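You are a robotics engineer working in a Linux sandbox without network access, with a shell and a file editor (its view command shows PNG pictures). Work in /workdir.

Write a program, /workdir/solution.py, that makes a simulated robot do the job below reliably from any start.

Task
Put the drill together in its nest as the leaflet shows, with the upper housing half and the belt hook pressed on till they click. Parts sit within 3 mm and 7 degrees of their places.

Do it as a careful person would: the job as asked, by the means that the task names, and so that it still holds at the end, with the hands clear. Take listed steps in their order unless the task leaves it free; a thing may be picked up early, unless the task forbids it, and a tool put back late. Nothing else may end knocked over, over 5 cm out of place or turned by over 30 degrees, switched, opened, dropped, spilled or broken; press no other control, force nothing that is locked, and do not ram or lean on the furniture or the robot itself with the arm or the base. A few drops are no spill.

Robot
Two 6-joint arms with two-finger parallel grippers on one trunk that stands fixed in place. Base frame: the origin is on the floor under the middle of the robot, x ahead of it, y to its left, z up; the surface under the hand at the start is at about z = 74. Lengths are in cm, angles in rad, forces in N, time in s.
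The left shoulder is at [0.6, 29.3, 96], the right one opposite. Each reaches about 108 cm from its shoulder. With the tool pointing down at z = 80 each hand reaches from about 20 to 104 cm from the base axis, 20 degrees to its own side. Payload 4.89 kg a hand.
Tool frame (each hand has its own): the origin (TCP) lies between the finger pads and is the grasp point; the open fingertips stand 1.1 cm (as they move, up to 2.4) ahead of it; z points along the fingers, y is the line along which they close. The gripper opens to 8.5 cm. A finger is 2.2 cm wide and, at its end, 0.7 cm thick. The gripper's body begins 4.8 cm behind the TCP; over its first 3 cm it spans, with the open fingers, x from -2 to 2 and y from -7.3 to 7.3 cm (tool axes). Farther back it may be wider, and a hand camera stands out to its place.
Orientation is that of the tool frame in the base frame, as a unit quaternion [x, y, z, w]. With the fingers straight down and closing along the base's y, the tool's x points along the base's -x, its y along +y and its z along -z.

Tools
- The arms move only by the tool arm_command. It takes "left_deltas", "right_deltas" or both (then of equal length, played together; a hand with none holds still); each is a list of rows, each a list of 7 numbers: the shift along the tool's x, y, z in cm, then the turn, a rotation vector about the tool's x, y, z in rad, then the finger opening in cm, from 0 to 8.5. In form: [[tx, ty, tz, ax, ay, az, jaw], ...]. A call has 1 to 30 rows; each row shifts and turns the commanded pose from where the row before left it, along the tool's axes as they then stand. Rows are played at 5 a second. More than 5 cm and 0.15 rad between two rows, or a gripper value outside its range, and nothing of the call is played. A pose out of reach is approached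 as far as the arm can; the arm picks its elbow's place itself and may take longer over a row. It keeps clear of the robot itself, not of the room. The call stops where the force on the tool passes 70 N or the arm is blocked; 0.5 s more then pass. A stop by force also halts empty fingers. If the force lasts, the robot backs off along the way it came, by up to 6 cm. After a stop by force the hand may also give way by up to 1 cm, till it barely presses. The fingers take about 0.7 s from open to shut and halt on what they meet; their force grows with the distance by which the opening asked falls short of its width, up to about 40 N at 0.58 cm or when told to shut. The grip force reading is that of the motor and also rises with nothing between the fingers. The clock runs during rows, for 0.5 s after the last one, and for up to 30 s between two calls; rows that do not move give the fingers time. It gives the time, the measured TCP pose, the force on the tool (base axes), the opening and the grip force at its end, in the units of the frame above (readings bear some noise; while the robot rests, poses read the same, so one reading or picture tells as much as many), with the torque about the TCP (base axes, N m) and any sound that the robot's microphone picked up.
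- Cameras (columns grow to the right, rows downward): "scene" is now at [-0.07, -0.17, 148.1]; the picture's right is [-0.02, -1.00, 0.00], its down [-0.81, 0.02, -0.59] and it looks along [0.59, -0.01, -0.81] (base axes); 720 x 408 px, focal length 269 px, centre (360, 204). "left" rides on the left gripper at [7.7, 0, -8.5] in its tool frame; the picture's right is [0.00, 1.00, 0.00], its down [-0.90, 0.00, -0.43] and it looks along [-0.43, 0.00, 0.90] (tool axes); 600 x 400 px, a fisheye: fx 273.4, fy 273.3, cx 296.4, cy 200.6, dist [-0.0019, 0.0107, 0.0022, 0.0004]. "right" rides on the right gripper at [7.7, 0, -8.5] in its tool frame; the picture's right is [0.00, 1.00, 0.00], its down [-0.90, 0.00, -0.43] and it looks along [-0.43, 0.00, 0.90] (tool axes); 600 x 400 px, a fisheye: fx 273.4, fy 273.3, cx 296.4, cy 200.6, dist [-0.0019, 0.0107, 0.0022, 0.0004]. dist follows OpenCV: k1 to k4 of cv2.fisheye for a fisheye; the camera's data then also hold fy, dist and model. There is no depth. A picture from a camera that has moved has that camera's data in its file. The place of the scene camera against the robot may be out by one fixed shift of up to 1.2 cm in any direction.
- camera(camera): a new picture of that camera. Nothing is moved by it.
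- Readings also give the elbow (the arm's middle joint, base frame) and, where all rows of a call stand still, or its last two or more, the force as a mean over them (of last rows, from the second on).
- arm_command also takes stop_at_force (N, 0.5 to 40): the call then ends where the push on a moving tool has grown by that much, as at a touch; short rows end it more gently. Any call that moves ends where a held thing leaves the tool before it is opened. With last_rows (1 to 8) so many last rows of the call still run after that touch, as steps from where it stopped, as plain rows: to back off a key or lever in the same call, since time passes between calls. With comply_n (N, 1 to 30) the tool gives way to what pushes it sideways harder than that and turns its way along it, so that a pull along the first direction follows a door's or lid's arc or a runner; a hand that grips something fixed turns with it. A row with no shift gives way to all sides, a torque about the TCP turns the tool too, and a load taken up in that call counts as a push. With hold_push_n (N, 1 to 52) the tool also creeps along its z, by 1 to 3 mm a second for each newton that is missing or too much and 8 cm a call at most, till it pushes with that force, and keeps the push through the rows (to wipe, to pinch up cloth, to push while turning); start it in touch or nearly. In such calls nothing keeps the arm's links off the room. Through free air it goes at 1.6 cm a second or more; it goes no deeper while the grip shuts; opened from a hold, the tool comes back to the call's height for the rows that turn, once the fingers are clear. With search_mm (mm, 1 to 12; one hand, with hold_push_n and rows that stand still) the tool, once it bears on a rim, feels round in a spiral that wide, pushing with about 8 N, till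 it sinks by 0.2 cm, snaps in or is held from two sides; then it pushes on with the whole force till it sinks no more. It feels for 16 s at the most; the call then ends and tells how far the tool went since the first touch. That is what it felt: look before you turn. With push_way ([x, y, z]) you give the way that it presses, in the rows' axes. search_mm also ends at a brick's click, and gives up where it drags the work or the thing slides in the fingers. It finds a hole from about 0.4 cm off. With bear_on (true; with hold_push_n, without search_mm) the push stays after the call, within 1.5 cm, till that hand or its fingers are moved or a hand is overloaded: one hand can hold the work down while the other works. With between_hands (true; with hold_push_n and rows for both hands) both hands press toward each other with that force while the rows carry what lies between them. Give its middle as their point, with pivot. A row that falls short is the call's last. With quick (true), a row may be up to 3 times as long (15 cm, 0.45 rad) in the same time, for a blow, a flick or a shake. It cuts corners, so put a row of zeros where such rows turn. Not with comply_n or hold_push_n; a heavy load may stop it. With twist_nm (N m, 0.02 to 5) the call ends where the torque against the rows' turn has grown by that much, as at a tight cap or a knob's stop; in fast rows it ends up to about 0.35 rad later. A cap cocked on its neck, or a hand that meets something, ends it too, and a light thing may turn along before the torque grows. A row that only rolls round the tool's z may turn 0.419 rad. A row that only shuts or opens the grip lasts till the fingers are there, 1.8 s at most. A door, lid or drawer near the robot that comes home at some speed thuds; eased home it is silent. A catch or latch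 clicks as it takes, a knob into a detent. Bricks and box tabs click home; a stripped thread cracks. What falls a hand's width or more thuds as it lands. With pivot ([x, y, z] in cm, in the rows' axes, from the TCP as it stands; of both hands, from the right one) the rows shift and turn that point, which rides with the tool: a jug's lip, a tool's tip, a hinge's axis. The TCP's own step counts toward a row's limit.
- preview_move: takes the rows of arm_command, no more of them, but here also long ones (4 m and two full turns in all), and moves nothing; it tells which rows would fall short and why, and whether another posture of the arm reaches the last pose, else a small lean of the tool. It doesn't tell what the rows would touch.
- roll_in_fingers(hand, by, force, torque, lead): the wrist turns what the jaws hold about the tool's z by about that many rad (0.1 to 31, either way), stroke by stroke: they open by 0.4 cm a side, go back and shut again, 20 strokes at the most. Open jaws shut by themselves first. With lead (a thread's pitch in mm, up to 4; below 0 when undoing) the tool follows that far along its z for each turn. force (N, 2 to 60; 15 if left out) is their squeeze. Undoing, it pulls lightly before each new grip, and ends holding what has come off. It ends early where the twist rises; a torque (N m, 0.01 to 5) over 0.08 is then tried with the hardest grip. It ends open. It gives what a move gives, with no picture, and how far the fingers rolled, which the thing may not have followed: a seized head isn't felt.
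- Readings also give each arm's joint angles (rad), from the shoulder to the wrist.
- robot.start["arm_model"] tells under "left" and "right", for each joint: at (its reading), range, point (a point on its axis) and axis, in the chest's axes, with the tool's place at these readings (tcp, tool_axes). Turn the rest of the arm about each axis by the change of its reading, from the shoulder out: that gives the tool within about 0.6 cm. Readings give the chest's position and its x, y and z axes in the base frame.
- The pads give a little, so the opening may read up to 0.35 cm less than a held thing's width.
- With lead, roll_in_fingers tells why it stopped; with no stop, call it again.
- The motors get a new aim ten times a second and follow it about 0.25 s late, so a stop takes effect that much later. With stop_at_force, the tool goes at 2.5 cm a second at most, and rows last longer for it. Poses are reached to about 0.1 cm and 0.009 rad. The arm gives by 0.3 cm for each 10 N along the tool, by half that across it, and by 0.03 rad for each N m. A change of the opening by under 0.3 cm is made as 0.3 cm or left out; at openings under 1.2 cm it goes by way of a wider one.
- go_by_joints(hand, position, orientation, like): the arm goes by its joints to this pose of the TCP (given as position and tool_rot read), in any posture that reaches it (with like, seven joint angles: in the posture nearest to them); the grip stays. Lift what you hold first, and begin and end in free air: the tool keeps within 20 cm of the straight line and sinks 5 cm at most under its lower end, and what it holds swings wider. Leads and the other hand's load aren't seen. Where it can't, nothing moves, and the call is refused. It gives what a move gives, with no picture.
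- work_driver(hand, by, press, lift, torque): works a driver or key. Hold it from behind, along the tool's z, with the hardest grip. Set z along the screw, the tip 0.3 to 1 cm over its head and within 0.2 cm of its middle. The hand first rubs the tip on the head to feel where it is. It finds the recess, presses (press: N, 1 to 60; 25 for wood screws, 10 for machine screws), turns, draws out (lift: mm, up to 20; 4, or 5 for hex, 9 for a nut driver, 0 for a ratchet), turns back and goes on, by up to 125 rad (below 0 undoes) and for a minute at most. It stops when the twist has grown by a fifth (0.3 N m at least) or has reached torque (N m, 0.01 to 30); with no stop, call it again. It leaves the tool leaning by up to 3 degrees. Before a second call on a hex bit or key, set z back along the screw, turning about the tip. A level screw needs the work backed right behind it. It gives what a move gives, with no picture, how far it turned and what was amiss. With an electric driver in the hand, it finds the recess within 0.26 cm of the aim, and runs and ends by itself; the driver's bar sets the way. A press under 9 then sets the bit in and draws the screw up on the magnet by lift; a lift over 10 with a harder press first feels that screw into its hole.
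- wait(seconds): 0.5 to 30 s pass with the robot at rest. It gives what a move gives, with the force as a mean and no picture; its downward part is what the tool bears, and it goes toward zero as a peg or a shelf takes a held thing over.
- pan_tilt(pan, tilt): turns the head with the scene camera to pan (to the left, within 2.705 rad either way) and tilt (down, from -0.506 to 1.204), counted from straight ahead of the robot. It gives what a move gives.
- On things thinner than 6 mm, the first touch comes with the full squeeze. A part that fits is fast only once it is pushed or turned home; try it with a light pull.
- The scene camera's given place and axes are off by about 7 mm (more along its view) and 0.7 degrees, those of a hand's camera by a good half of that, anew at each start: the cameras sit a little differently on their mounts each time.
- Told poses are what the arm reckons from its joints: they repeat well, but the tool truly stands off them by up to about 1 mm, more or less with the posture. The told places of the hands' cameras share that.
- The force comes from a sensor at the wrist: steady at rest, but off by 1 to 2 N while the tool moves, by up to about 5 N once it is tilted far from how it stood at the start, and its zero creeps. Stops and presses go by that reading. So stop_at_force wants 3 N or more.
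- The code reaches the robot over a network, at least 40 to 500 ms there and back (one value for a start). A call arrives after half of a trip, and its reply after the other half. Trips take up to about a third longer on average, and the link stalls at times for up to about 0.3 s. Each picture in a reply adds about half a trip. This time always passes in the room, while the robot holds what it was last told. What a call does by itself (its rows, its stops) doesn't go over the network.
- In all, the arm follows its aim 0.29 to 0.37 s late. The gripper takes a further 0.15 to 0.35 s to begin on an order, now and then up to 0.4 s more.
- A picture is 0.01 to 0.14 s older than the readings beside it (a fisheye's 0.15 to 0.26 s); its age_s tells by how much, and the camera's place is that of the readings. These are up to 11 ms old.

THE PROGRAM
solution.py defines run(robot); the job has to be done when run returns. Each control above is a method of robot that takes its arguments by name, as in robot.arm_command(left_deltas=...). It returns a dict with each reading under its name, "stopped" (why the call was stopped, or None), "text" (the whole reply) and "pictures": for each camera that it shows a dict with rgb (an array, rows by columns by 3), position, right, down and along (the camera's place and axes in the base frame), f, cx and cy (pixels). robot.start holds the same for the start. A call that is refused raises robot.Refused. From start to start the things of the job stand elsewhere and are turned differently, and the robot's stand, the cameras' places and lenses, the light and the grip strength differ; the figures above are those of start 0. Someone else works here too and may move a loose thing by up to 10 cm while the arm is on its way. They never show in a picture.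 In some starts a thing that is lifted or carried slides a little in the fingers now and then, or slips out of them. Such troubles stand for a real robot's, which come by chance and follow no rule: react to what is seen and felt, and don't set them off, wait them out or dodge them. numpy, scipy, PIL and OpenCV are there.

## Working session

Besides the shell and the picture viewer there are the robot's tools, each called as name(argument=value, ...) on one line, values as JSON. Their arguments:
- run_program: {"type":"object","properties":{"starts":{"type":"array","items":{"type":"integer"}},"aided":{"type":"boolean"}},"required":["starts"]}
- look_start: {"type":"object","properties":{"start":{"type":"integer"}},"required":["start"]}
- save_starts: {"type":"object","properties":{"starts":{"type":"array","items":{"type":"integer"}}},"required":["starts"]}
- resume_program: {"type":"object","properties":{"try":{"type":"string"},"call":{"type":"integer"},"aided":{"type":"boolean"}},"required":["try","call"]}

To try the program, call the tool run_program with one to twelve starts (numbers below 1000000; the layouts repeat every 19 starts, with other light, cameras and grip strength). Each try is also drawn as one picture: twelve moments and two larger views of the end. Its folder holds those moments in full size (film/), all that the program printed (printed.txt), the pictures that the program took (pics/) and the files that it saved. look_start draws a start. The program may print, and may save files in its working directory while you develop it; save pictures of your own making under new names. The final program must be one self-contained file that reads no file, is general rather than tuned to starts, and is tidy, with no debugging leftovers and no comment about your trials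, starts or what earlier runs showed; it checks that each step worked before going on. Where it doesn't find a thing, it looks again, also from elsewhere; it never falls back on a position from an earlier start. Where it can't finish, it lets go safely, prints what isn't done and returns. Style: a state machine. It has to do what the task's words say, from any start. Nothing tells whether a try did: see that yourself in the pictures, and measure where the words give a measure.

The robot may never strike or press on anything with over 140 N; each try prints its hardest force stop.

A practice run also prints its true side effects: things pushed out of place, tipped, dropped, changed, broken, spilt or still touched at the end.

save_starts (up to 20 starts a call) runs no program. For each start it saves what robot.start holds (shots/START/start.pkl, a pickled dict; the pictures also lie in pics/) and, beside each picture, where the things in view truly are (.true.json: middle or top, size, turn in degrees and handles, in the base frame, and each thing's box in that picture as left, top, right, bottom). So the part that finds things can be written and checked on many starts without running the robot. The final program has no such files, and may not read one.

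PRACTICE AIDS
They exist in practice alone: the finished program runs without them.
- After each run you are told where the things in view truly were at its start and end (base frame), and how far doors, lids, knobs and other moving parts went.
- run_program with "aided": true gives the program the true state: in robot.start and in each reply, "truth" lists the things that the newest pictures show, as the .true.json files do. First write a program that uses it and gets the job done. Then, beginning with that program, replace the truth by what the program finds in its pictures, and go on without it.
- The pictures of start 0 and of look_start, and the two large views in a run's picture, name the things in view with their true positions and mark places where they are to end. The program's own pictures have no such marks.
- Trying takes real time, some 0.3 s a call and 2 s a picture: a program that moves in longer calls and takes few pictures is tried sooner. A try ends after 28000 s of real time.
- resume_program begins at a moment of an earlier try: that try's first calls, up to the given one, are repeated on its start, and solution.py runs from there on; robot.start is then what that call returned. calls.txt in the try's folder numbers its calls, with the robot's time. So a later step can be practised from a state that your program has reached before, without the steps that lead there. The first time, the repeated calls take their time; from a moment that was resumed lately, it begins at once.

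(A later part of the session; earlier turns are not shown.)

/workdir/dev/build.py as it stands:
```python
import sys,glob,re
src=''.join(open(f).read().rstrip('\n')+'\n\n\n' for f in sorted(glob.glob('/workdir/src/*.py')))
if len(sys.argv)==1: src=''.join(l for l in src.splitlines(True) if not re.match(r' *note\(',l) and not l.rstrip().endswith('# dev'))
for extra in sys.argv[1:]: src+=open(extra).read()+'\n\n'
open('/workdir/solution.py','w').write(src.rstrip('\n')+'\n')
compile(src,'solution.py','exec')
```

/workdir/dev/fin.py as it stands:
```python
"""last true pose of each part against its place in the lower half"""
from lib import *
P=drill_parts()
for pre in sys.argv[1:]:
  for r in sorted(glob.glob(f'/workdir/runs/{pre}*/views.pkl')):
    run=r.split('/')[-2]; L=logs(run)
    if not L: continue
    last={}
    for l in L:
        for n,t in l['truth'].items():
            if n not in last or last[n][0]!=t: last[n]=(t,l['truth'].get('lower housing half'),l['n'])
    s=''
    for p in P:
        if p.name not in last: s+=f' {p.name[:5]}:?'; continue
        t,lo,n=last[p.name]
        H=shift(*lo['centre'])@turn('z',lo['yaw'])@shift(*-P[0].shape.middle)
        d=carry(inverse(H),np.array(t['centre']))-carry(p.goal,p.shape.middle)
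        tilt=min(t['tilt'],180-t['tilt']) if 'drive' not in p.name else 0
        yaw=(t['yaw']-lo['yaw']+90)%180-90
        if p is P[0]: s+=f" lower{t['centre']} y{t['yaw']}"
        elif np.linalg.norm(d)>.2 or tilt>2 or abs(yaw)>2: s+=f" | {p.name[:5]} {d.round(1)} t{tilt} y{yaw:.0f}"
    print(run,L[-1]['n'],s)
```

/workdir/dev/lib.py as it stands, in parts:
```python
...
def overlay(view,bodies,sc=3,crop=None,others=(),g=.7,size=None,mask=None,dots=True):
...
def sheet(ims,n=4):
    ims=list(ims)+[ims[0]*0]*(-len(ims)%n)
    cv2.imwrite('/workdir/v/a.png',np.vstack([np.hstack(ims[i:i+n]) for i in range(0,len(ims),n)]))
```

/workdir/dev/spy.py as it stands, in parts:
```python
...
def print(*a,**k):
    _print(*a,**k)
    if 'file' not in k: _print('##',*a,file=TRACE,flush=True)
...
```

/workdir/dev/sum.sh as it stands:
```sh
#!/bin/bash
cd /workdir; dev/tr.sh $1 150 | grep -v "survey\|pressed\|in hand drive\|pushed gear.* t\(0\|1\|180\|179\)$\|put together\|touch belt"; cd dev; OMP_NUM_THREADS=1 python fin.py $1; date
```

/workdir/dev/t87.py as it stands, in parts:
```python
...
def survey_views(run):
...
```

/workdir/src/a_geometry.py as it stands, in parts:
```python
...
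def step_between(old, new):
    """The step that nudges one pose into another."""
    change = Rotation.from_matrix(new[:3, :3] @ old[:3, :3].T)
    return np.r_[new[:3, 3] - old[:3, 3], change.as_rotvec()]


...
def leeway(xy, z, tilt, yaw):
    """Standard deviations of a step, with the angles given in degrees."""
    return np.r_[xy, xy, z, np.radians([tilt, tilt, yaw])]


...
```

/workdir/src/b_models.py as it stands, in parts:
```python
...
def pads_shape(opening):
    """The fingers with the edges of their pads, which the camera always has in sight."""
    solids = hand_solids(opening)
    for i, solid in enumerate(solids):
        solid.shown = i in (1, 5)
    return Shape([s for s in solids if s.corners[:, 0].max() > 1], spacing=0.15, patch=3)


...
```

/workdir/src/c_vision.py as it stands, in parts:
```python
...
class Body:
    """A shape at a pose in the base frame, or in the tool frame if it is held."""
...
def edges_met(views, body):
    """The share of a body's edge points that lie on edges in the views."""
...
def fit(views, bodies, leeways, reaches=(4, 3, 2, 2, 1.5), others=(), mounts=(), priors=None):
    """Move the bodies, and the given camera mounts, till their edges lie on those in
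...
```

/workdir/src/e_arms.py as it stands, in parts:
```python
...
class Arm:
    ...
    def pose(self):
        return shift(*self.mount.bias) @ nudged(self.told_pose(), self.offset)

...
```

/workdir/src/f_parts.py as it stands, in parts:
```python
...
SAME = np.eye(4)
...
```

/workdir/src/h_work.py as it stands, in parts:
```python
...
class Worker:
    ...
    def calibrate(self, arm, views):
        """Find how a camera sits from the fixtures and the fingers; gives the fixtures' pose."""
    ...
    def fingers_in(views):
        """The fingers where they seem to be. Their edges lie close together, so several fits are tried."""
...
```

```bash
cd /workdir; dev/sum.sh 053; grep -h "seat drive" runs/053*/trace.txt | cut -c1-110
```

```text
053_start237
 37 in hand lamp moved=[-0.    0.   -0.19] turned=[ 0.  0. -0.] quality=0.40 | e-t[-0.   -0.01  0.1 ] t0
 61 in hand lower moved=[-0.15  0.    0.19] turned=[ 0.9 -0.1 -0.2] quality=0.66 | e-t[-0.07  0.08 -0.07] t1
163 seat motor off=[ 0.06 -0.1   0.17] angle=0.90 q=0.72 q2=0.72 | e-t[-0.03  0.14  0.14] t0
232 relook gear distance=0.06 angle=2.13 quality=0.71 share=1.00 | e-t[-0.13  0.3   0.03] t130
241 in hand gear moved=[-0.11 -0.    0.1 ] turned=[ -0.  -29.9   0. ] quality=0.59 | e-t[ 0.13  0.18 -0.07] t154
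266 in hand gear moved=[-0.   -0.   -0.19] turned=[ 0. -0. -0.] quality=0.73 | e-t[-0.01  0.14 -0.04] t179
053_start241
053_start242
 26 measure lamp quality=0.54 edges=0.35 share=1.00 | e-t[-0.01  0.05  0.04] t0
 54 measure drive quality=0.64 edges=0.38 share=1.00 | e-t[-0.13 -0.05 -0.32] t6
 56 relook drive distance=0.04 angle=0.41 quality=0.60 share=1.00 | e-t[-0.1  -0.03 -0.32] t6
114 relook drive distance=0.04 angle=0.08 quality=0.54 share=1.00 | e-t[-0.08 -0.17  0.05] t8
165 seat speed off=[-0.08 -0.11 -0.21] angle=0.86 q=0.70 q2=0.70 | e-t[ 0.03  0.06 -0.19] t0
192 seat motor off=[0.12 0.   0.17] angle=0.77 q=0.64 q2=0.64 | e-t[-0.05 -0.05  0.15] t0
219 seat termina off=[ 0.01  0.01 -0.2 ] angle=0.48 q=0.75 q2=0.75 | e-t[ 0.09  0.01 -0.2 ] t0
223 measure lamp quality=0.55 edges=0.35 share=1.00 | e-t[0.   0.09 0.03] t0
   STOP 258 stopped in row 3 (right hand): the held thing left the tool
## TAKE: the gear selector did not come up
343 seat drive off=[ 0.14 -0.17 -0.18] angle=0.52 q=0.46 q2=0.46 | e-t[ 0.05  0.17 -0.13] t12
343 seat speed off=[-0.05 -0.17  0.04] angle=1.72 q=0.52 q2=0.52 | e-t[0.03 0.12 0.06] t0
343 seat motor off=[ 0.11 -0.08 -0.17] angle=1.03 q=0.66 q2=0.66 | e-t[ 0.1   0.02 -0.19] t0
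343 seat gear off=[ 0.1  -0.21 -0.25] angle=3.71 q=0.20 q2=0.54 | e-t[ 0.01 -0.03 -0.25] t0
347 seat gear off=[-0.09 -0.04 -0.22] angle=0.64 q=0.49 q2=0.49 | e-t[ 0.06 -0.01 -0.22] t0
380 seat upper off=[ 0.05 -0.17  0.04] angle=0.56 q=0.66 q2=0.66 | e-t[-0.05  0.06  0.02] t0
402 search belt off=[-0.4   0.01  0.09] 
412 seat belt off=[ 0.04 -0.29  0.02] angle=0.30 q=0.57 q2=0.57 | e-t[-0.02 -0.01 -0.02] t0
053_start243
053_start244
 81 in hand lower moved=[ 0.04 -0.13 -0.08] turned=[0.  0.9 2.7] quality=0.67 | e-t[-0.03  0.01  0.01] t1
   STOP 283 stopped in row 5 (right hand): the held thing left the tool
## PUT_IN: the right hand did not get to [74.  4. 87.]
332 in hand reversi moved=[-0.    0.   -0.23] turned=[-0.  0.  0.] quality=0.43 | e-t[-0.1   0.01  0.17] t179
347 seat motor off=[-0.05  0.05 -0.25] angle=1.49 q=0.50 q2=0.70 | e-t[-0.08  0.04 -0.28] t0
   STOP 360 stopped in row 5 (left hand): the held thing left the tool
## TAKE: the upper housing half did not come up
053_start237 393  lower[64.9, 8.8, 77.1] y-90.0 | drive [ 0.2 -0.2 -0. ] t0 y0
053_start241 426  lower[64.9, -1.3, 77.1] y-90.0 | drive [ 0.3 -0.1 -0.1] t0 y0
053_start242 412  lower[59.9, 8.8, 77.1] y-90.0 | drive [ 0.2 -0.1 -0.1] t0 y0 | lamp  [-0.1 -0.2 -0.1] t0 y-1
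053_start243 466  lower[59.9, 3.8, 77.1] y-90.0 | drive [ 0.2 -0.2 -0.1] t0 y0 | gear  [ 0.1 -0.2 -0.1] t0 y0
053_start244 441  lower[70.0, 3.8, 77.1] y-90.0 | drive [ 0.3 -0.1 -0. ] t0 y0
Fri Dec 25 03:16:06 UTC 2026
106 seat drive off=[-0.03 -0.09  0.  ] angle=0.51 q=0.59 q2=0.59 | e-t[-0.07  0.19 -0.05] t75
324 seat drive off=[-0.03  0.   -0.03] angle=0.77 q=0.57 q2=0.57 | e-t[-0.02  0.21 -0.08] t76
131 seat drive off=[ 0.13  0.01 -0.07] angle=0.33 q=0.57 q2=0.57 | e-t[ 0.08  0.27 -0.01] t11
366 seat drive off=[ 0.14  0.01 -0.04] angle=0.09 q=0.52 q2=0.52 | e-t[0.08 0.29 0.01] t11
134 seat drive off=[ 0.02 -0.08 -0.15] angle=0.22 q=0.52 q2=0.52 | e-t[ 0.01  0.14 -0.1 ] t12
343 seat drive off=[ 0.14 -0.17 -0.18] angle=0.52 q=0.46 q2=0.46 | e-t[ 0.05  0.17 -0.13] t12
138 seat drive off=[ 0.04  0.01 -0.08] angle=0.34 q=0.53 q2=0.53 | e-t[ 0.03  0.2  -0.03] t11
403 seat drive off=[ 0.07 -0.   -0.04] angle=0.18 q=0.53 q2=0.53 | e-t[0.05 0.18 0.01] t11
122 seat drive off=[ 0.12 -0.01 -0.14] angle=0.18 q=0.56 q2=0.56 | e-t[-0.02  0.25 -0.19] t9
347 seat drive off=[ 0.06  0.06 -0.14] angle=0.21 q=0.55 q2=0.55 | e-t[ 0.03  0.23 -0.19] t10
377 seat drive off=[0.12 0.01 0.01] angle=0.34 q=0.48 q2=0.48 | e-t[ 0.04  0.21 -0.03] t10
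```

```bash
cd /workdir/dev; export OMP_NUM_THREADS=1 OPENBLAS_NUM_THREADS=1; cat > t90.py <<'E'
from t87 import *
ims=[]
for run in ('053_start242','053_start237'):
    w,M,V=survey_views(run)
    for i,h in enumerate(M):
        views=V[h]; m=M[h]; arm=w.arms[i]; old=arm.mount.pose.copy(); b=arm.mount.bias; arm.mount=m
        f=w.calibrate(arm,views); F=Body(pads_shape(8.52),SAME,held=True,name='fingers'); X=Body(w.scene.fixture.shape,f)
        print(run,h,'online',old[:3,3],b,'offline',m.pose[:3,3],np.degrees(step_between(SAME,m.pose)[3:]),'pads',edges_met(views,F).round(2),w.fingers_in(views).position,'fix',[edges_met([v],X).round(2) for v in views])
        for v in views:
            Y=Body(X.shape,f); fit([v],[Y],[leeway(.3,.3,.3,.3)],(3,2,1.5)); print('     ',step_between(f,Y.pose)[:3],np.degrees(step_between(f,Y.pose)[3:]))
        if '242' in run: ims.append(overlay(views[1],[F,X],sc=1.3))
sheet(ims,2)
E
python t90.py; grep "seat\|measure" ../runs/053_start242/trace.txt | cut -c1-120 | sed -n '8,24p'
```

```text
053_start242 left online [-0.34  0.07 -0.03] [-0.09  0.08  0.17] offline [-0.3   0.07 -0.05] [-0.08  0.57  0.06] pads 0.5 [ 0.   -0.02 -0.  ] fix [np.float64(0.53), np.float64(0.52), np.float64(0.57), np.float64(0.47), np.float64(0.53)]
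      [-0.04  0.    0.  ] [-0.09 -0.11  0.03]
      [ 0.02 -0.01 -0.04] [-0.11 -0.15  0.02]
      [ 0.04 -0.03 -0.06] [-0.05 -0.14  0.01]
      [ 0.03 -0.02 -0.04] [-0.06 -0.15 -0.02]
      [ 0.01 -0.02 -0.02] [-0.1  -0.13 -0.05]
053_start242 right online [-0.4  -0.26 -0.58] [ 0.09 -0.08 -0.25] offline [-0.34 -0.27 -0.61] [-0.12  0.   -0.52] pads 0.49 [-0.02  0.01  0.  ] fix [np.float64(0.54), np.float64(0.53), np.float64(0.52), np.float64(0.51), np.float64(0.49)]
      [-0.02  0.01 -0.05] [-0.15 -0.07  0.01]
      [ 0.03  0.02 -0.13] [-0.14 -0.11 -0.07]
      [-0.02  0.02 -0.01] [-0.05 -0.14  0.01]
      [0.01 0.   0.  ] [-0.09 -0.22 -0.04]
      [ 0.04 -0.03 -0.07] [-0.07 -0.32  0.  ]
053_start237 left online [ 0.13 -0.09 -0.  ] [-0.15  0.11  0.07] offline [ 0.12 -0.11 -0.03] [-0.06  0.21 -0.09] pads 0.52 [-0.01 -0.01 -0.  ] fix [np.float64(0.53), np.float64(0.49), np.float64(0.51), np.float64(0.44), np.float64(0.53)]
      [-0.06 -0.02  0.04] [ 0.05 -0.2   0.04]
      [-0.    0.02  0.03] [ 0.06 -0.27  0.16]
      [0.03 0.02 0.01] [ 0.03 -0.17  0.05]
      [-0.01  0.03 -0.01] [-0.09 -0.13  0.04]
      [0.01 0.   0.  ] [-0.01 -0.14  0.01]
053_start237 right online [-0.07  0.26  0.34] [ 0.15 -0.11 -0.02] offline [-0.08  0.25  0.31] [-0.52  0.33  0.19] pads 0.24 [-0.01  0.05  0.  ] fix [np.float64(0.56), np.float64(0.62), np.float64(0.55), np.float64(0.5), np.float64(0.53)]
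      [-0.02 -0.01  0.04] [ 0.02 -0.04  0.03]
      [ 0.02 -0.   -0.01] [-0.   -0.09 -0.06]
      [0.01 0.02 0.03] [ 0.03 -0.11 -0.  ]
      [-0.06 -0.03  0.03] [ 0.04 -0.08 -0.  ]
      [ 0.01 -0.01 -0.04] [-0.01 -0.18  0.04]
134 seat drive off=[ 0.02 -0.08 -0.15] angle=0.22 q=0.52 q2=0.52 | e-t[ 0.01  0.14 -0.1 ] t12
138 measure speed quality=0.91 edges=0.55 share=1.00 | e-t[-0.02  0.01  0.05] t0
165 seat speed off=[-0.08 -0.11 -0.21] angle=0.86 q=0.70 q2=0.70 | e-t[ 0.03  0.06 -0.19] t0
170 measure motor quality=0.71 edges=0.48 share=1.00 | e-t[-0.03  0.04  0.02] t16
192 seat motor off=[0.12 0.   0.17] angle=0.77 q=0.64 q2=0.64 | e-t[-0.05 -0.05  0.15] t0
197 measure termina quality=1.01 edges=0.61 share=1.00 | e-t[ 0.05  0.03 -0.02] t0
219 seat termina off=[ 0.01  0.01 -0.2 ] angle=0.48 q=0.75 q2=0.75 | e-t[ 0.09  0.01 -0.2 ] t0
223 measure lamp quality=0.55 edges=0.35 share=1.00 | e-t[0.   0.09 0.03] t0
246 seat lamp off=[-0.   -0.03 -0.06] angle=0.67 q=0.48 q2=0.48 | e-t[-0.06 -0.02 -0.05] t0
250 measure gear quality=0.87 edges=0.58 share=1.00 | e-t[ 0.04 -0.   -0.04] t0
   STOP 258 stopped in row 3 (right hand): the held thing left the tool; the commanded pose is now the measured one
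270 measure gear quality=0.87 edges=0.58 share=1.00 | e-t[ 0.06  0.05 -0.04] t0
275 measure gear quality=0.89 edges=0.58 share=1.00 | e-t[-0.02  0.11 -0.04] t0
309 seat gear off=[ 0.05 -0.02  0.02] angle=0.90 q=0.45 q2=0.45 | e-t[-0.04 -0.05  0.02] t0
314 measure reversi quality=0.66 edges=0.30 share=0.89 | e-t[ 0.04  0.04 -0.05] t0
339 seat reversi off=[-0.04  0.03 -0.01] angle=0.83 q=0.42 q2=0.42 | e-t[-0.03 -0.06 -0.  ] t1
343 seat drive off=[ 0.14 -0.17 -0.18] angle=0.52 q=0.46 q2=0.46 | e-t[ 0.05  0.17 -0.13] t12
```

View /workdir/v/a.png

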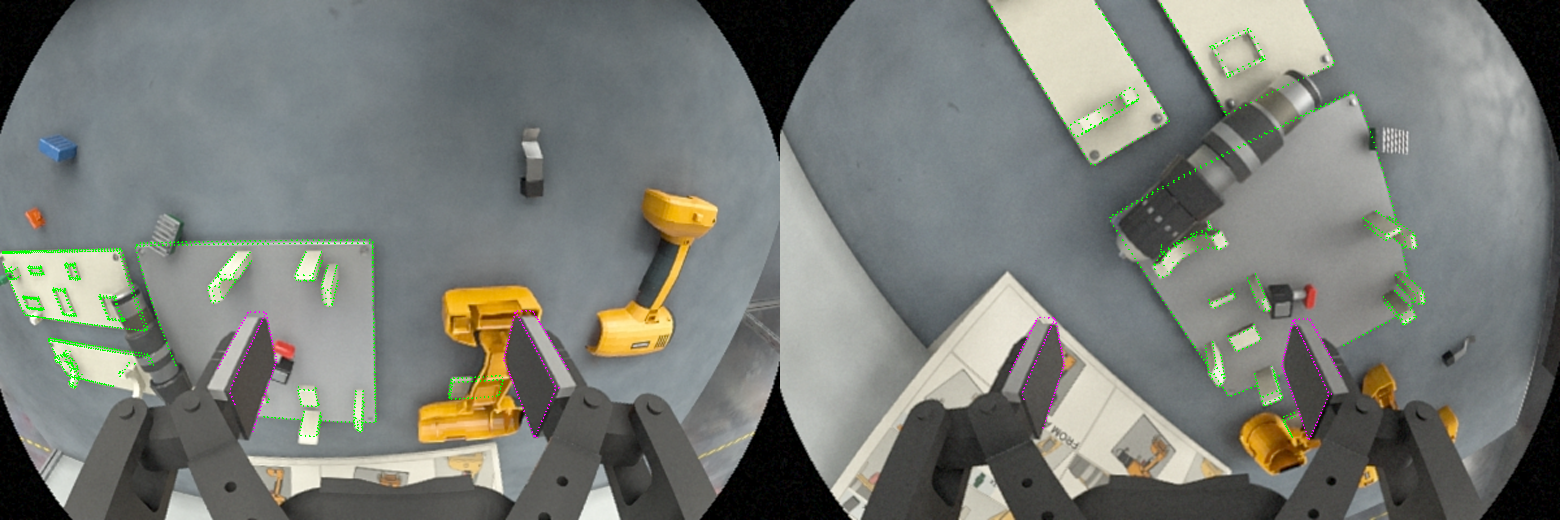

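```bash
cd /workdir; python dev/build.py; cp solution.py dev/prod_v2.py; md5sum solution.py; diff dev/prod_v1.py solution.py; grep -n "note(\|# dev\|truth\|open(\|pickle" solution.py; awk 'length>120' solution.py | wc -l; python -c "import ast;ast.parse(open('solution.py').read())"; python -m pyflakes solution.py 2>&1 | head
```

```text
d7db90c369f4b80b5e655a4da83ebf43  solution.py
750a751,760
> def edges_met(views, body):
>     """The share of a body's edge points that lie on edges in the views."""
>     met = []
>     for view in views:
>         _, pixels, normals, _ = edge_geometry(view, body.pose_in(view), body.shape, edges_in_view(view, body))
>         offsets, sure = edge_offsets(view, pixels, normals, 1.5)
>         met.append(sure * np.exp(-offsets ** 2))
>     return np.concatenate(met).mean()
> 
> 
1312c1322
<     drop: how far above its place it is let go, as the fingers meet the rim;
---
>     drop: where it is let go, counted from its place, as the fingers meet the rim;
1316c1326
<                  proud=0.0, press_spot=None, drop=0.0, stance=SAME):
---
>                  proud=0.0, press_spot=None, drop=(0, 0, 0), stance=SAME):
1353c1363
<         Part("drive unit", drive_shape(), (5.5, 6.86, -0.05), 2.6,
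---
>         Part("drive unit", drive_shape(), (5.42, 6.86, -0.05), 2.6,
1356c1366
<              drop=1.0, stance=turn("y", -2.8)),
---
>              drop=(0.15, 0, 1.0), stance=turn("y", -2.8)),
1442a1453,1457
>     def within_another(self, part, place):
>         """Whether a place lies in a larger one of the small parts, whose label can pass for a part."""
>         return any(other.shape.gap_to(carry(inverse(other.pose), place[None]), 1) < 0 for other in self.bodies(part)
>                    if other.small and other.shape.radius > part.shape.radius)
> 
1652c1667
<         target = shift(z=part.drop) @ self.scene.goal_of(part)
---
>         target = self.scene.goal_of(part) @ shift(*part.drop)
1844,1846c1859,1860
<         fingers = Body(pads_shape(views[-1].opening), SAME, held=True, name="fingers")
<         fit(views, [fixture, fingers], [leeway(0.5, 0.15, 0.1, 0.5), leeway(0.03, 0.02, 0.02, 0.02)],
<             (5, 4, 3, 2, 2, 1.5, 1.5), mounts=[arm.mount])
---
>         fit(views, [fixture, self.fingers_in(views)], [leeway(0.5, 0.15, 0.1, 0.5), leeway(0.03, 0.02, 0.02, 0.02)],
>             (3, 3, 3, 2, 2, 1.5, 1.5), mounts=[arm.mount], priors=[fixture.pose, SAME])
1848a1863,1872
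>     @staticmethod
>     def fingers_in(views):
>         """The fingers where they seem to be. Their edges lie close together, so several fits are tried."""
>         shape = pads_shape(views[-1].opening)
>         tries = [Body(shape, shift(*offset), held=True, name="fingers")
>                  for offset in itertools.product((0, -0.2, 0.2), repeat=3)]
>         for fingers in tries:
>             fit(views, [fingers], [leeway(0.3, 0.3, 0.02, 0.02)], (4, 3, 2, 1.5, 1.5), priors=[SAME])
>         return max(tries, key=lambda fingers: edges_met(views, fingers))
> 
1892,1893c1916,1918
<         least = scene.least_quality(part, carry(match.pose, part.shape.middle))
<         if match.quality < (least if match.edges > 0.22 else 0.6) or match.share < 0.35:
---
>         place = carry(match.pose, part.shape.middle)
>         least = scene.least_quality(part, place) if match.edges > 0.22 else 0.6
>         if match.quality < least or match.share < 0.35 or scene.within_another(part, place):
1971c1996
<         beyond = 0.35 if plan.final and plan.part.drop else 0.6
---
>         beyond = 0.35 if plan.final and any(plan.part.drop) else 0.6
2004c2029
<         if len(views) == 1:
---
>         if len(views) == 1 or not plan.misses:
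0
python3.13: No module named pyflakes
```

run_program(starts=[1010,1011,1012,1013,1014])

```text
start 1010: the program ran to its end; ended at 933 s after 411 calls; force stops 0; side effects: none; picture: runs/054_start1010/film.png
truly, at the start (base frame, cm): lower housing half middle [74.4, 28.0, 76.3], turned -90.0 degrees; drive unit middle [71.3, -6.3, 77.3], turned 88.0 degrees; speed trigger middle [55.1, -0.4, 74.9], turned -175.0 degrees; motor controller middle [53.7, -14.5, 74.9], turned -100.0 degrees; terminal block middle [86.9, -8.6, 75.4], turned -138.0 degrees; lamp module middle [85.4, -18.5, 75.5], turned 64.0 degrees; gear selector middle [64.3, -12.0, 75.5], turned -174.0 degrees; reversing bar middle [66.5, -33.5, 77.4], turned -90.0 degrees; upper housing half middle [71.2, 52.8, 76.3], turned -75.0 degrees; belt hook middle [88.6, 13.3, 74.7], turned -20.0 degrees
truly, at the end (base frame, cm): lower housing half middle [75.0, 8.8, 77.1], turned -90.0 degrees; drive unit middle [81.8, 3.3, 78.8], turned -90.0 degrees; speed trigger middle [76.6, 8.4, 78.8], turned -90.0 degrees; terminal block middle [66.2, 9.5, 78.8], turned -90.0 degrees; reversing bar middle [78.9, 9.2, 78.8], turned -90.0 degrees; upper housing half middle [74.9, 8.8, 81.1], turned -90.0 degrees; belt hook middle [68.2, 8.8, 83.5], turned -90.0 degrees
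TAKE: the lower housing half did not come up
TAKE: the lower housing half did not come up
lower housing half: in place
drive unit: in place
speed trigger: in place
motor controller: in place
terminal block: in place
lamp module: in place
gear selector: in place
reversing bar: in place
upper housing half: in place
belt hook: in place
The drill is put together.

start 1011: the program ran to its end; ended at 907 s after 381 calls; force stops 0; side effects: none; picture: runs/054_start1011/film.png
truly, at the start (base frame, cm): lower housing half middle [73.9, 13.9, 75.9], turned -88.0 degrees; drive unit middle [64.4, -11.1, 76.7], turned 154.0 degrees; speed trigger middle [66.7, -31.4, 75.1], turned 128.0 degrees; motor controller middle [80.3, -4.9, 75.7], turned 105.0 degrees; terminal block middle [71.2, -51.6, 75.4], turned -163.0 degrees; lamp module middle [79.1, 3.6, 75.7], turned -37.0 degrees; gear selector middle [88.2, -32.0, 75.5], turned -162.0 degrees; reversing bar middle [71.5, -43.5, 77.4], turned -90.0 degrees; upper housing half middle [92.4, 40.8, 76.3], turned 5.0 degrees; belt hook middle [88.1, 24.9, 74.7], turned 88.0 degrees
truly, at the end (base frame, cm): lower housing half middle [80.0, -1.3, 77.1], turned -90.0 degrees; drive unit middle [86.8, -6.8, 78.8], turned -90.0 degrees; speed trigger middle [81.7, -1.7, 78.8], turned -90.0 degrees; terminal block middle [71.3, -0.7, 78.8], turned -90.0 degrees; reversing bar middle [84.0, -0.9, 78.8], turned -90.0 degrees; upper housing half middle [79.9, -1.3, 81.1], turned -90.0 degrees; belt hook middle [73.2, -1.3, 83.5], turned -90.0 degrees
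lower housing half: in place
drive unit: in place
speed trigger: in place
motor controller: in place
terminal block: in place
lamp module: in place
gear selector: in place
reversing bar: in place
upper housing half: in place
belt hook: in place
The drill is put together.

start 1012: the program ran to its end; ended at 780 s after 335 calls; force stops 0; side effects: none; picture: runs/054_start1012/film.png
truly, at the start (base frame, cm): lower housing half middle [63.8, 18.8, 76.2], turned -177.0 degrees; drive unit middle [87.0, -27.8, 77.6], turned -90.0 degrees; speed trigger middle [60.0, -37.8, 74.9], turned -16.0 degrees; terminal block middle [47.9, -18.0, 75.4], turned -30.0 degrees; lamp module middle [82.6, -43.6, 74.9], turned 34.0 degrees; gear selector middle [76.2, -11.9, 75.7], turned 131.0 degrees; reversing bar middle [71.5, -38.5, 77.4], turned -90.0 degrees; upper housing half middle [85.9, 43.2, 76.3], turned 13.0 degrees; belt hook middle [64.3, 4.0, 74.7], turned -61.0 degrees
truly, at the end (base frame, cm): lower housing half middle [80.0, 3.8, 77.1], turned -90.0 degrees; drive unit middle [86.8, -1.4, 78.8], turned -90.0 degrees; speed trigger middle [81.7, 3.4, 78.8], turned -90.0 degrees; terminal block middle [71.3, 4.5, 78.8], turned 90.0 degrees; reversing bar middle [83.9, 4.2, 78.8], turned -90.0 degrees; upper housing half middle [79.9, 3.8, 81.1], turned -90.0 degrees; belt hook middle [73.2, 3.9, 83.5], turned -90.0 degrees
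lower housing half: in place
drive unit: in place
speed trigger: in place
motor controller: in place
terminal block: in place
lamp module: in place
gear selector: in place
reversing bar: in place
upper housing half: in place
belt hook: in place
The drill is put together.

start 1013: the program ran to its end; ended at 989 s after 401 calls; force stops 0; side effects: none; picture: runs/054_start1013/film.png
truly, at the start (base frame, cm): lower housing half middle [59.4, 3.0, 76.3], turned -90.0 degrees; drive unit middle [73.7, -65.8, 76.5], turned -142.0 degrees; speed trigger middle [46.2, -11.3, 75.3], turned 135.0 degrees; motor controller middle [47.8, -55.9, 75.2], turned 8.0 degrees; terminal block middle [55.9, -23.9, 76.2], turned -126.0 degrees; lamp module middle [69.9, -18.0, 75.7], turned 88.0 degrees; gear selector middle [60.9, -31.6, 75.7], turned -40.0 degrees; reversing bar middle [51.5, -58.5, 77.4], turned -90.0 degrees; upper housing half middle [51.8, 28.7, 76.3], turned 176.0 degrees; belt hook middle [73.7, -10.4, 74.7], turned 165.0 degrees; leaflet middle [88.0, -14.5, 87.3], turned -90.0 degrees
truly, at the end (base frame, cm): lower housing half middle [60.0, -16.2, 77.1], turned -90.0 degrees; drive unit middle [66.8, -21.5, 78.7], turned -90.0 degrees; speed trigger middle [61.7, -16.6, 78.8], turned -90.0 degrees; terminal block middle [51.3, -15.6, 78.8], turned -90.0 degrees; gear selector middle [69.9, -18.1, 78.8], turned -90.0 degrees; reversing bar middle [63.9, -15.8, 78.8], turned -90.0 degrees; upper housing half middle [59.9, -16.2, 81.1], turned -90.0 degrees; belt hook middle [53.2, -16.2, 83.5], turned -90.0 degrees
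lower housing half: in place
drive unit: in place
speed trigger: in place
motor controller: in place
terminal block: in place
lamp module: in place
gear selector: in place
reversing bar: in place
upper housing half: in place
belt hook: in place
The drill is put together.

start 1014: the program ran to its end; ended at 1180 s after 518 calls; force stops 0; side effects: none; picture: runs/054_start1014/film.png
truly, at the start (base frame, cm): lower housing half middle [63.8, 18.7, 76.3], turned -86.0 degrees; drive unit middle [77.0, -22.8, 77.6], turned -90.0 degrees; speed trigger middle [72.5, 0.0, 75.7], turned 38.0 degrees; motor controller middle [68.8, 6.9, 75.7], turned -22.0 degrees; terminal block middle [60.5, -39.3, 74.6], turned -27.0 degrees; lamp module middle [64.1, 7.9, 75.7], turned -54.0 degrees; gear selector middle [49.2, -16.6, 74.9], turned -160.0 degrees; reversing bar middle [61.5, -33.5, 77.4], turned -90.0 degrees; upper housing half middle [67.4, 54.2, 76.3], turned -84.0 degrees; belt hook middle [59.2, 32.1, 74.7], turned 155.0 degrees; leaflet middle [98.3, 14.9, 87.3], turned -93.0 degrees
truly, at the end (base frame, cm): lower housing half middle [70.0, 8.7, 77.1], turned -90.0 degrees; drive unit middle [76.8, 3.3, 78.8], turned -90.0 degrees; speed trigger middle [71.6, 8.3, 78.8], turned -91.0 degrees; terminal block middle [61.2, 9.3, 78.8], turned -90.0 degrees; reversing bar middle [74.0, 9.1, 78.8], turned -90.0 degrees; upper housing half middle [69.9, 8.7, 81.1], turned -90.0 degrees; belt hook middle [63.2, 8.7, 83.5], turned -90.0 degrees
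lower housing half: in place
drive unit: in place
speed trigger: in place
motor controller: in place
terminal block: in place
lamp module: in place
gear selector: in place
reversing bar: in place
upper housing half: in place
TAKE: the belt hook did not come up
belt hook: in place
The drill is put together.
```

```bash
cd /workdir; cat dev/ver.py; cd dev; export OMP_NUM_THREADS=1 OPENBLAS_NUM_THREADS=1; python ver.py 054_start1010:75.0:8.8 054_start1011:80.0:-1.3 054_start1012:80.0:3.8 054_start1013:60.0:-16.2 054_start1014:70.0:8.7
```

```text
"""unaided runs: top views of the open housing just before closing, and the selector at the end. usage: ver.py RUN:x:y ..."""
from lib import *
rows=[]
for a in sys.argv[1:]:
    run,x,y=a.split(':'); c=np.array([float(x),float(y),77.1]); H=shift(*c)@turn('z',-90)@shift(*-lower_half_shape().middle)
    F=sorted(glob.glob(f'/workdir/runs/{run}/pics/*.json'),key=lambda f:int(f.split('/')[-1].split('_')[0])); V=[]
    for f in F:
        if 'scene' in f: continue
        d=json.load(open(f)); d['rgb']=None; v=View(d,Mount(),8.5); v.f=f; V.append(v)
    def ld(v): v.rgb=cv2.imread(v.f[:-5]+'.png')[...,::-1].copy(); return v
    inside=[v for v in V if np.linalg.norm((v.tool[:3,3]-c)[:2])<4 and 87.6<v.tool[2,3]<89.2]
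    k=V.index(inside[-1]); ims=[]
    j=next(i for i in range(len(inside)-1,0,-1) if V.index(inside[i])-V.index(inside[i-1])==1 and np.linalg.norm((inside[i].tool[:3,3]-inside[i-1].tool[:3,3]))<2); inside=inside[:j+1]
    for v in inside[-2:]:
        ld(v); sc=20; X,Y=np.meshgrid(np.arange(-7,9,1/sc),np.arange(12,-11,-1/sc))
        px=v.pixels(carry(H,np.stack([X,Y,X*0+.6],-1).reshape(-1,3))).reshape(*X.shape,2).astype(np.float32)
        ims.append(cv2.remap(gam(v.rgb)[...,::-1].copy(),px[...,0],px[...,1],cv2.INTER_CUBIC))
    s=carry(H,(1.845,10.0,0)); late=sorted([v for v in V[k+5:] if v.tool[2,3]>86 and np.linalg.norm((v.tool[:3,3]-c)[:2])<9],key=lambda v:-unit(v.eye-s)@H[:3,1])[:2]
    ims.append(np.vstack([overlay(ld(v),[],crop=(s,2.5),size=230) for v in late]))
    row=np.hstack(ims); cv2.putText(row,run,(5,18),0,.6,(0,255,255),2); rows.append(row)
    print(run,[v.f.split('/')[-1] for v in inside[-2:]+late])
sheet(rows,2)
054_start1010 ['346_right.json', '348_right.json', '457_right.json', '455_right.json']
054_start1011 ['361_right.json', '363_right.json', '414_left.json', '426_left.json']
054_start1012 ['310_right.json', '312_right.json', '376_right.json', '374_right.json']
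054_start1013 ['378_right.json', '380_right.json', '448_right.json', '445_right.json']
054_start1014 ['399_right.json', '401_right.json', '569_left.json', '567_left.json']
```

View /workdir/v/a.png

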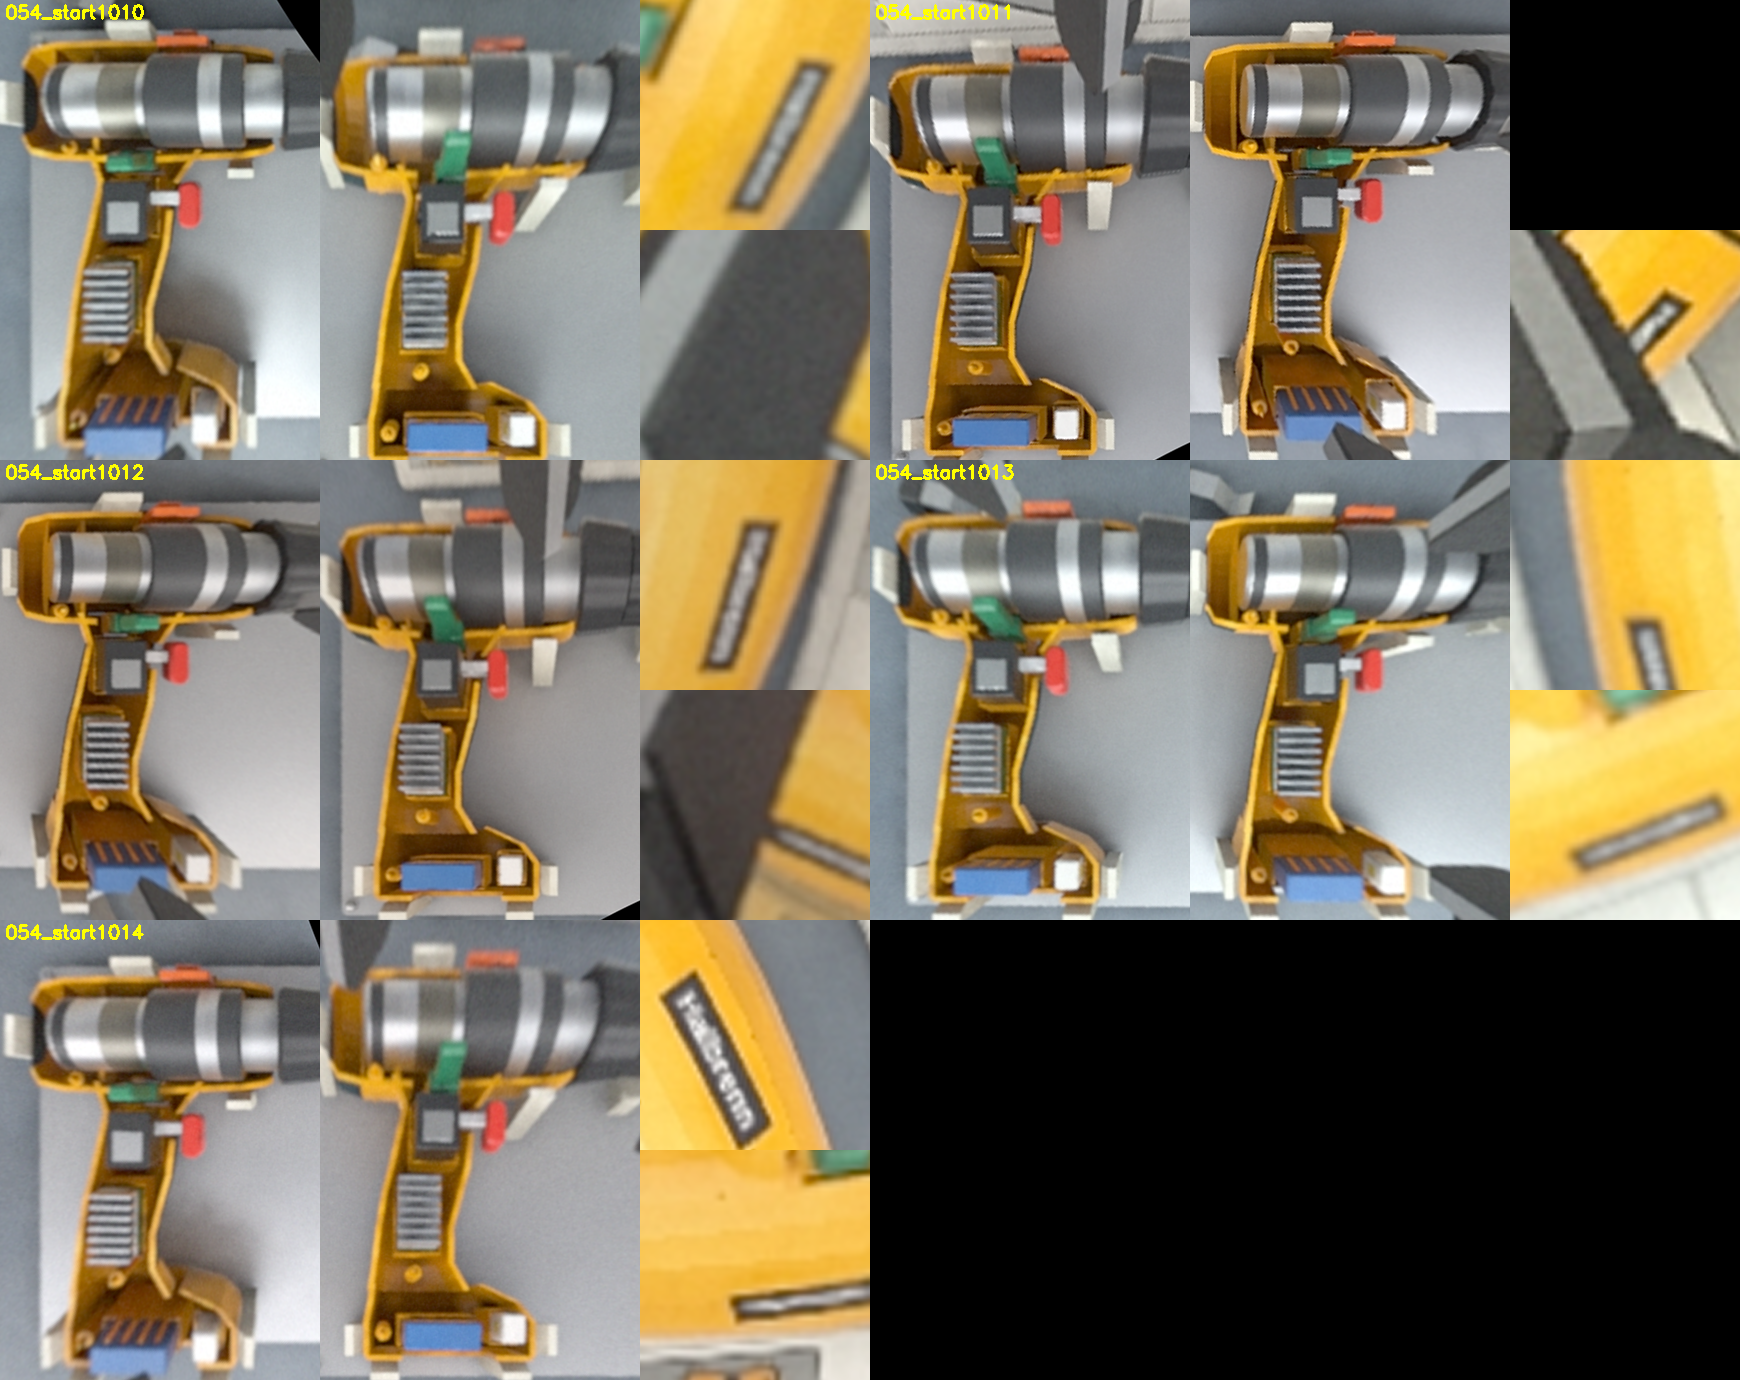

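run_program(starts=[1015,1016,1017,1018,1019])

```text
start 1015: the program ran to its end; ended at 785 s after 323 calls; force stops 0; side effects: none; picture: runs/055_start1015/film.png
truly, at the start (base frame, cm): lower housing half middle [74.4, 28.0, 76.3], turned -90.0 degrees; drive unit middle [91.2, -22.8, 76.5], turned 0.0 degrees; speed trigger middle [52.0, -3.3, 74.9], turned 59.0 degrees; motor controller middle [57.5, -1.6, 74.9], turned -13.0 degrees; terminal block middle [88.4, -11.3, 75.4], turned -103.0 degrees; lamp module middle [95.3, -17.8, 74.9], turned 136.0 degrees; gear selector middle [68.4, -16.6, 75.5], turned -176.0 degrees; reversing bar middle [66.5, -33.5, 77.4], turned -90.0 degrees; upper housing half middle [63.0, 52.3, 76.3], turned -151.0 degrees; belt hook middle [59.2, 6.8, 74.7], turned 59.0 degrees
truly, at the end (base frame, cm): lower housing half middle [75.0, 8.7, 77.1], turned -91.0 degrees; drive unit middle [81.8, 3.5, 78.8], turned -90.0 degrees; speed trigger middle [76.6, 8.3, 78.8], turned -91.0 degrees; terminal block middle [66.3, 9.5, 78.8], turned -91.0 degrees; gear selector middle [84.8, 6.8, 78.8], turned -91.0 degrees; reversing bar middle [78.9, 9.1, 78.8], turned -91.0 degrees; upper housing half middle [74.9, 8.7, 81.1], turned -91.0 degrees; belt hook middle [68.2, 8.8, 83.5], turned -91.0 degrees
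lower housing half: in place
drive unit: in place
speed trigger: in place
motor controller: in place
terminal block: in place
lamp module: in place
gear selector: in place
reversing bar: in place
upper housing half: in place
belt hook: in place
The drill is put together.

start 1016: the program ran to its end; ended at 1015 s after 412 calls; force stops 0; side effects: none; picture: runs/055_start1016/film.png
truly, at the start (base frame, cm): lower housing half middle [62.7, 24.6, 76.2], turned -93.0 degrees; drive unit middle [66.6, -9.2, 76.5], turned 170.0 degrees; speed trigger middle [71.2, -24.3, 75.5], turned 50.0 degrees; motor controller middle [47.3, 9.0, 74.9], turned -169.0 degrees; terminal block middle [44.5, -23.8, 75.4], turned -168.0 degrees; lamp module middle [61.5, 7.4, 75.7], turned -171.0 degrees; gear selector middle [45.0, 2.8, 74.5], turned -2.0 degrees; reversing bar middle [56.5, -33.5, 77.4], turned -90.0 degrees; upper housing half middle [74.0, 42.2, 76.3], turned -95.0 degrees; belt hook middle [43.1, 30.8, 74.7], turned -92.0 degrees; leaflet middle [90.5, -2.3, 87.3], turned -95.0 degrees
truly, at the end (base frame, cm): lower housing half middle [65.0, 8.8, 77.1], turned -90.0 degrees; drive unit middle [71.8, 3.5, 78.8], turned -90.0 degrees; speed trigger middle [66.7, 8.4, 78.8], turned -90.0 degrees; terminal block middle [56.3, 9.4, 78.8], turned -91.0 degrees; reversing bar middle [69.0, 9.2, 78.8], turned -90.0 degrees; upper housing half middle [64.9, 8.8, 81.1], turned -90.0 degrees; belt hook middle [58.2, 8.9, 83.5], turned -90.0 degrees
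lower housing half: in place
drive unit: in place
speed trigger: in place
motor controller: in place
terminal block: in place
TAKE: the fingers did not close on the lamp module
lamp module: in place
gear selector: in place
reversing bar: in place
upper housing half: in place
belt hook: in place
The drill is put together.

start 1017: the program ran to its end; ended at 1099 s after 438 calls; force stops 0; side effects: none; picture: runs/055_start1017/film.png
truly, at the start (base frame, cm): lower housing half middle [79.2, 16.6, 76.4], turned 130.0 degrees; drive unit middle [58.6, -7.2, 76.6], turned -15.0 degrees; speed trigger middle [82.8, -23.2, 75.5], turned 12.0 degrees; motor controller middle [76.6, -5.6, 75.7], turned -80.0 degrees; terminal block middle [46.1, -36.1, 75.4], turned -94.0 degrees; lamp module middle [90.3, -1.7, 74.9], turned 114.0 degrees; gear selector middle [91.0, -24.6, 74.9], turned 96.0 degrees; reversing bar middle [66.5, -38.5, 77.4], turned -90.0 degrees; upper housing half middle [59.9, 39.8, 76.3], turned -63.0 degrees; belt hook middle [76.2, 35.6, 74.7], turned 131.0 degrees
truly, at the end (base frame, cm): lower housing half middle [75.0, 3.8, 77.1], turned -90.0 degrees; drive unit middle [81.9, -1.5, 78.8], turned -90.0 degrees; speed trigger middle [76.7, 3.4, 78.8], turned -90.0 degrees; terminal block middle [66.3, 4.4, 78.8], turned 90.0 degrees; reversing bar middle [78.9, 4.2, 78.8], turned -90.0 degrees; upper housing half middle [74.9, 3.8, 81.1], turned -90.0 degrees; belt hook middle [68.2, 3.8, 83.5], turned -90.0 degrees
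lower housing half: in place
drive unit: in place
speed trigger: in place
motor controller: in place
terminal block: in place
lamp module: in place
TAKE: the gear selector did not come up
gear selector: in place
reversing bar: in place
upper housing half: in place
belt hook: in place
The drill is put together.

start 1018: the program ran to its end; ended at 940 s after 383 calls; force stops 0; side effects: none; picture: runs/055_start1018/film.png
truly, at the start (base frame, cm): lower housing half middle [65.2, 13.2, 76.1], turned -64.0 degrees; drive unit middle [72.1, -26.4, 77.0], turned -8.0 degrees; speed trigger middle [59.7, -14.4, 74.9], turned 100.0 degrees; motor controller middle [70.4, -1.2, 75.7], turned 10.0 degrees; terminal block middle [57.1, -27.4, 75.4], turned 130.0 degrees; lamp module middle [58.1, -8.0, 74.9], turned -148.0 degrees; gear selector middle [86.3, -6.1, 75.7], turned 41.0 degrees; reversing bar middle [66.5, -38.5, 77.4], turned -90.0 degrees; upper housing half middle [74.1, 37.3, 76.3], turned -89.0 degrees; belt hook middle [75.5, 47.7, 74.7], turned -64.0 degrees
truly, at the end (base frame, cm): lower housing half middle [74.9, 3.8, 77.1], turned -90.0 degrees; drive unit middle [81.8, -1.5, 78.7], turned -90.0 degrees; speed trigger middle [76.6, 3.4, 78.8], turned -91.0 degrees; terminal block middle [66.2, 4.4, 78.8], turned -90.0 degrees; reversing bar middle [78.9, 4.2, 78.8], turned -87.0 degrees; upper housing half middle [74.8, 3.8, 81.1], turned -90.0 degrees; belt hook middle [68.2, 3.8, 83.5], turned -90.0 degrees
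lower housing half: in place
drive unit: in place
speed trigger: in place
motor controller: in place
terminal block: in place
lamp module: in place
gear selector: in place
reversing bar: in place
upper housing half: in place
belt hook: in place
The drill is put together.

start 1019: the program ran to its end; ended at 984 s after 406 calls; force stops 0; side effects: none; picture: runs/055_start1019/film.png
truly, at the start (base frame, cm): lower housing half middle [55.6, 16.0, 75.9], turned -60.0 degrees; drive unit middle [47.4, -13.9, 76.5], turned 88.0 degrees; speed trigger middle [62.9, -49.1, 74.9], turned -35.0 degrees; motor controller middle [71.8, -5.3, 75.7], turned 56.0 degrees; terminal block middle [78.3, -26.0, 76.0], turned -51.0 degrees; lamp module middle [57.0, -34.6, 74.7], turned 83.0 degrees; gear selector middle [87.2, -12.7, 74.5], turned -36.0 degrees; reversing bar middle [61.5, -38.5, 77.4], turned -90.0 degrees; upper housing half middle [58.7, 39.8, 76.3], turned 90.0 degrees; belt hook middle [72.6, 29.3, 74.7], turned 11.0 degrees; leaflet middle [95.2, 11.2, 87.3], turned -83.0 degrees
truly, at the end (base frame, cm): lower housing half middle [69.9, 3.8, 77.1], turned -90.0 degrees; drive unit middle [76.8, -1.6, 78.7], turned -90.0 degrees; speed trigger middle [71.7, 3.4, 78.8], turned -90.0 degrees; terminal block middle [61.3, 4.5, 78.8], turned 90.0 degrees; reversing bar middle [73.9, 4.2, 78.8], turned -90.0 degrees; upper housing half middle [69.8, 3.8, 81.1], turned -90.0 degrees; belt hook middle [63.2, 3.8, 83.5], turned -90.0 degrees
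lower housing half: in place
drive unit: in place
speed trigger: in place
motor controller: in place
terminal block: in place
lamp module: in place
gear selector: in place
reversing bar: in place
upper housing half: in place
belt hook: in place
The drill is put together.
```

```bash
cd /workdir/dev; export OMP_NUM_THREADS=1 OPENBLAS_NUM_THREADS=1; python ver.py 055_start1015:75.0:8.7 055_start1016:65.0:8.8 055_start1017:75.0:3.8 055_start1018:74.9:3.8 055_start1019:69.9:3.8; md5sum /workdir/solution.py /workdir/dev/prod_v2.py; wc -l /workdir/solution.py
```

```text
055_start1015 ['296_right.json', '298_right.json', '367_right.json', '365_right.json']
055_start1016 ['390_right.json', '392_right.json', '459_left.json', '457_left.json']
055_start1017 ['425_right.json', '427_right.json', '489_left.json', '487_left.json']
055_start1018 ['363_right.json', '365_right.json', '429_left.json', '427_left.json']
055_start1019 ['383_right.json', '385_right.json', '453_left.json', '451_left.json']
d7db90c369f4b80b5e655a4da83ebf43  /workdir/solution.py
d7db90c369f4b80b5e655a4da83ebf43  /workdir/dev/prod_v2.py
2410 /workdir/solution.py
```

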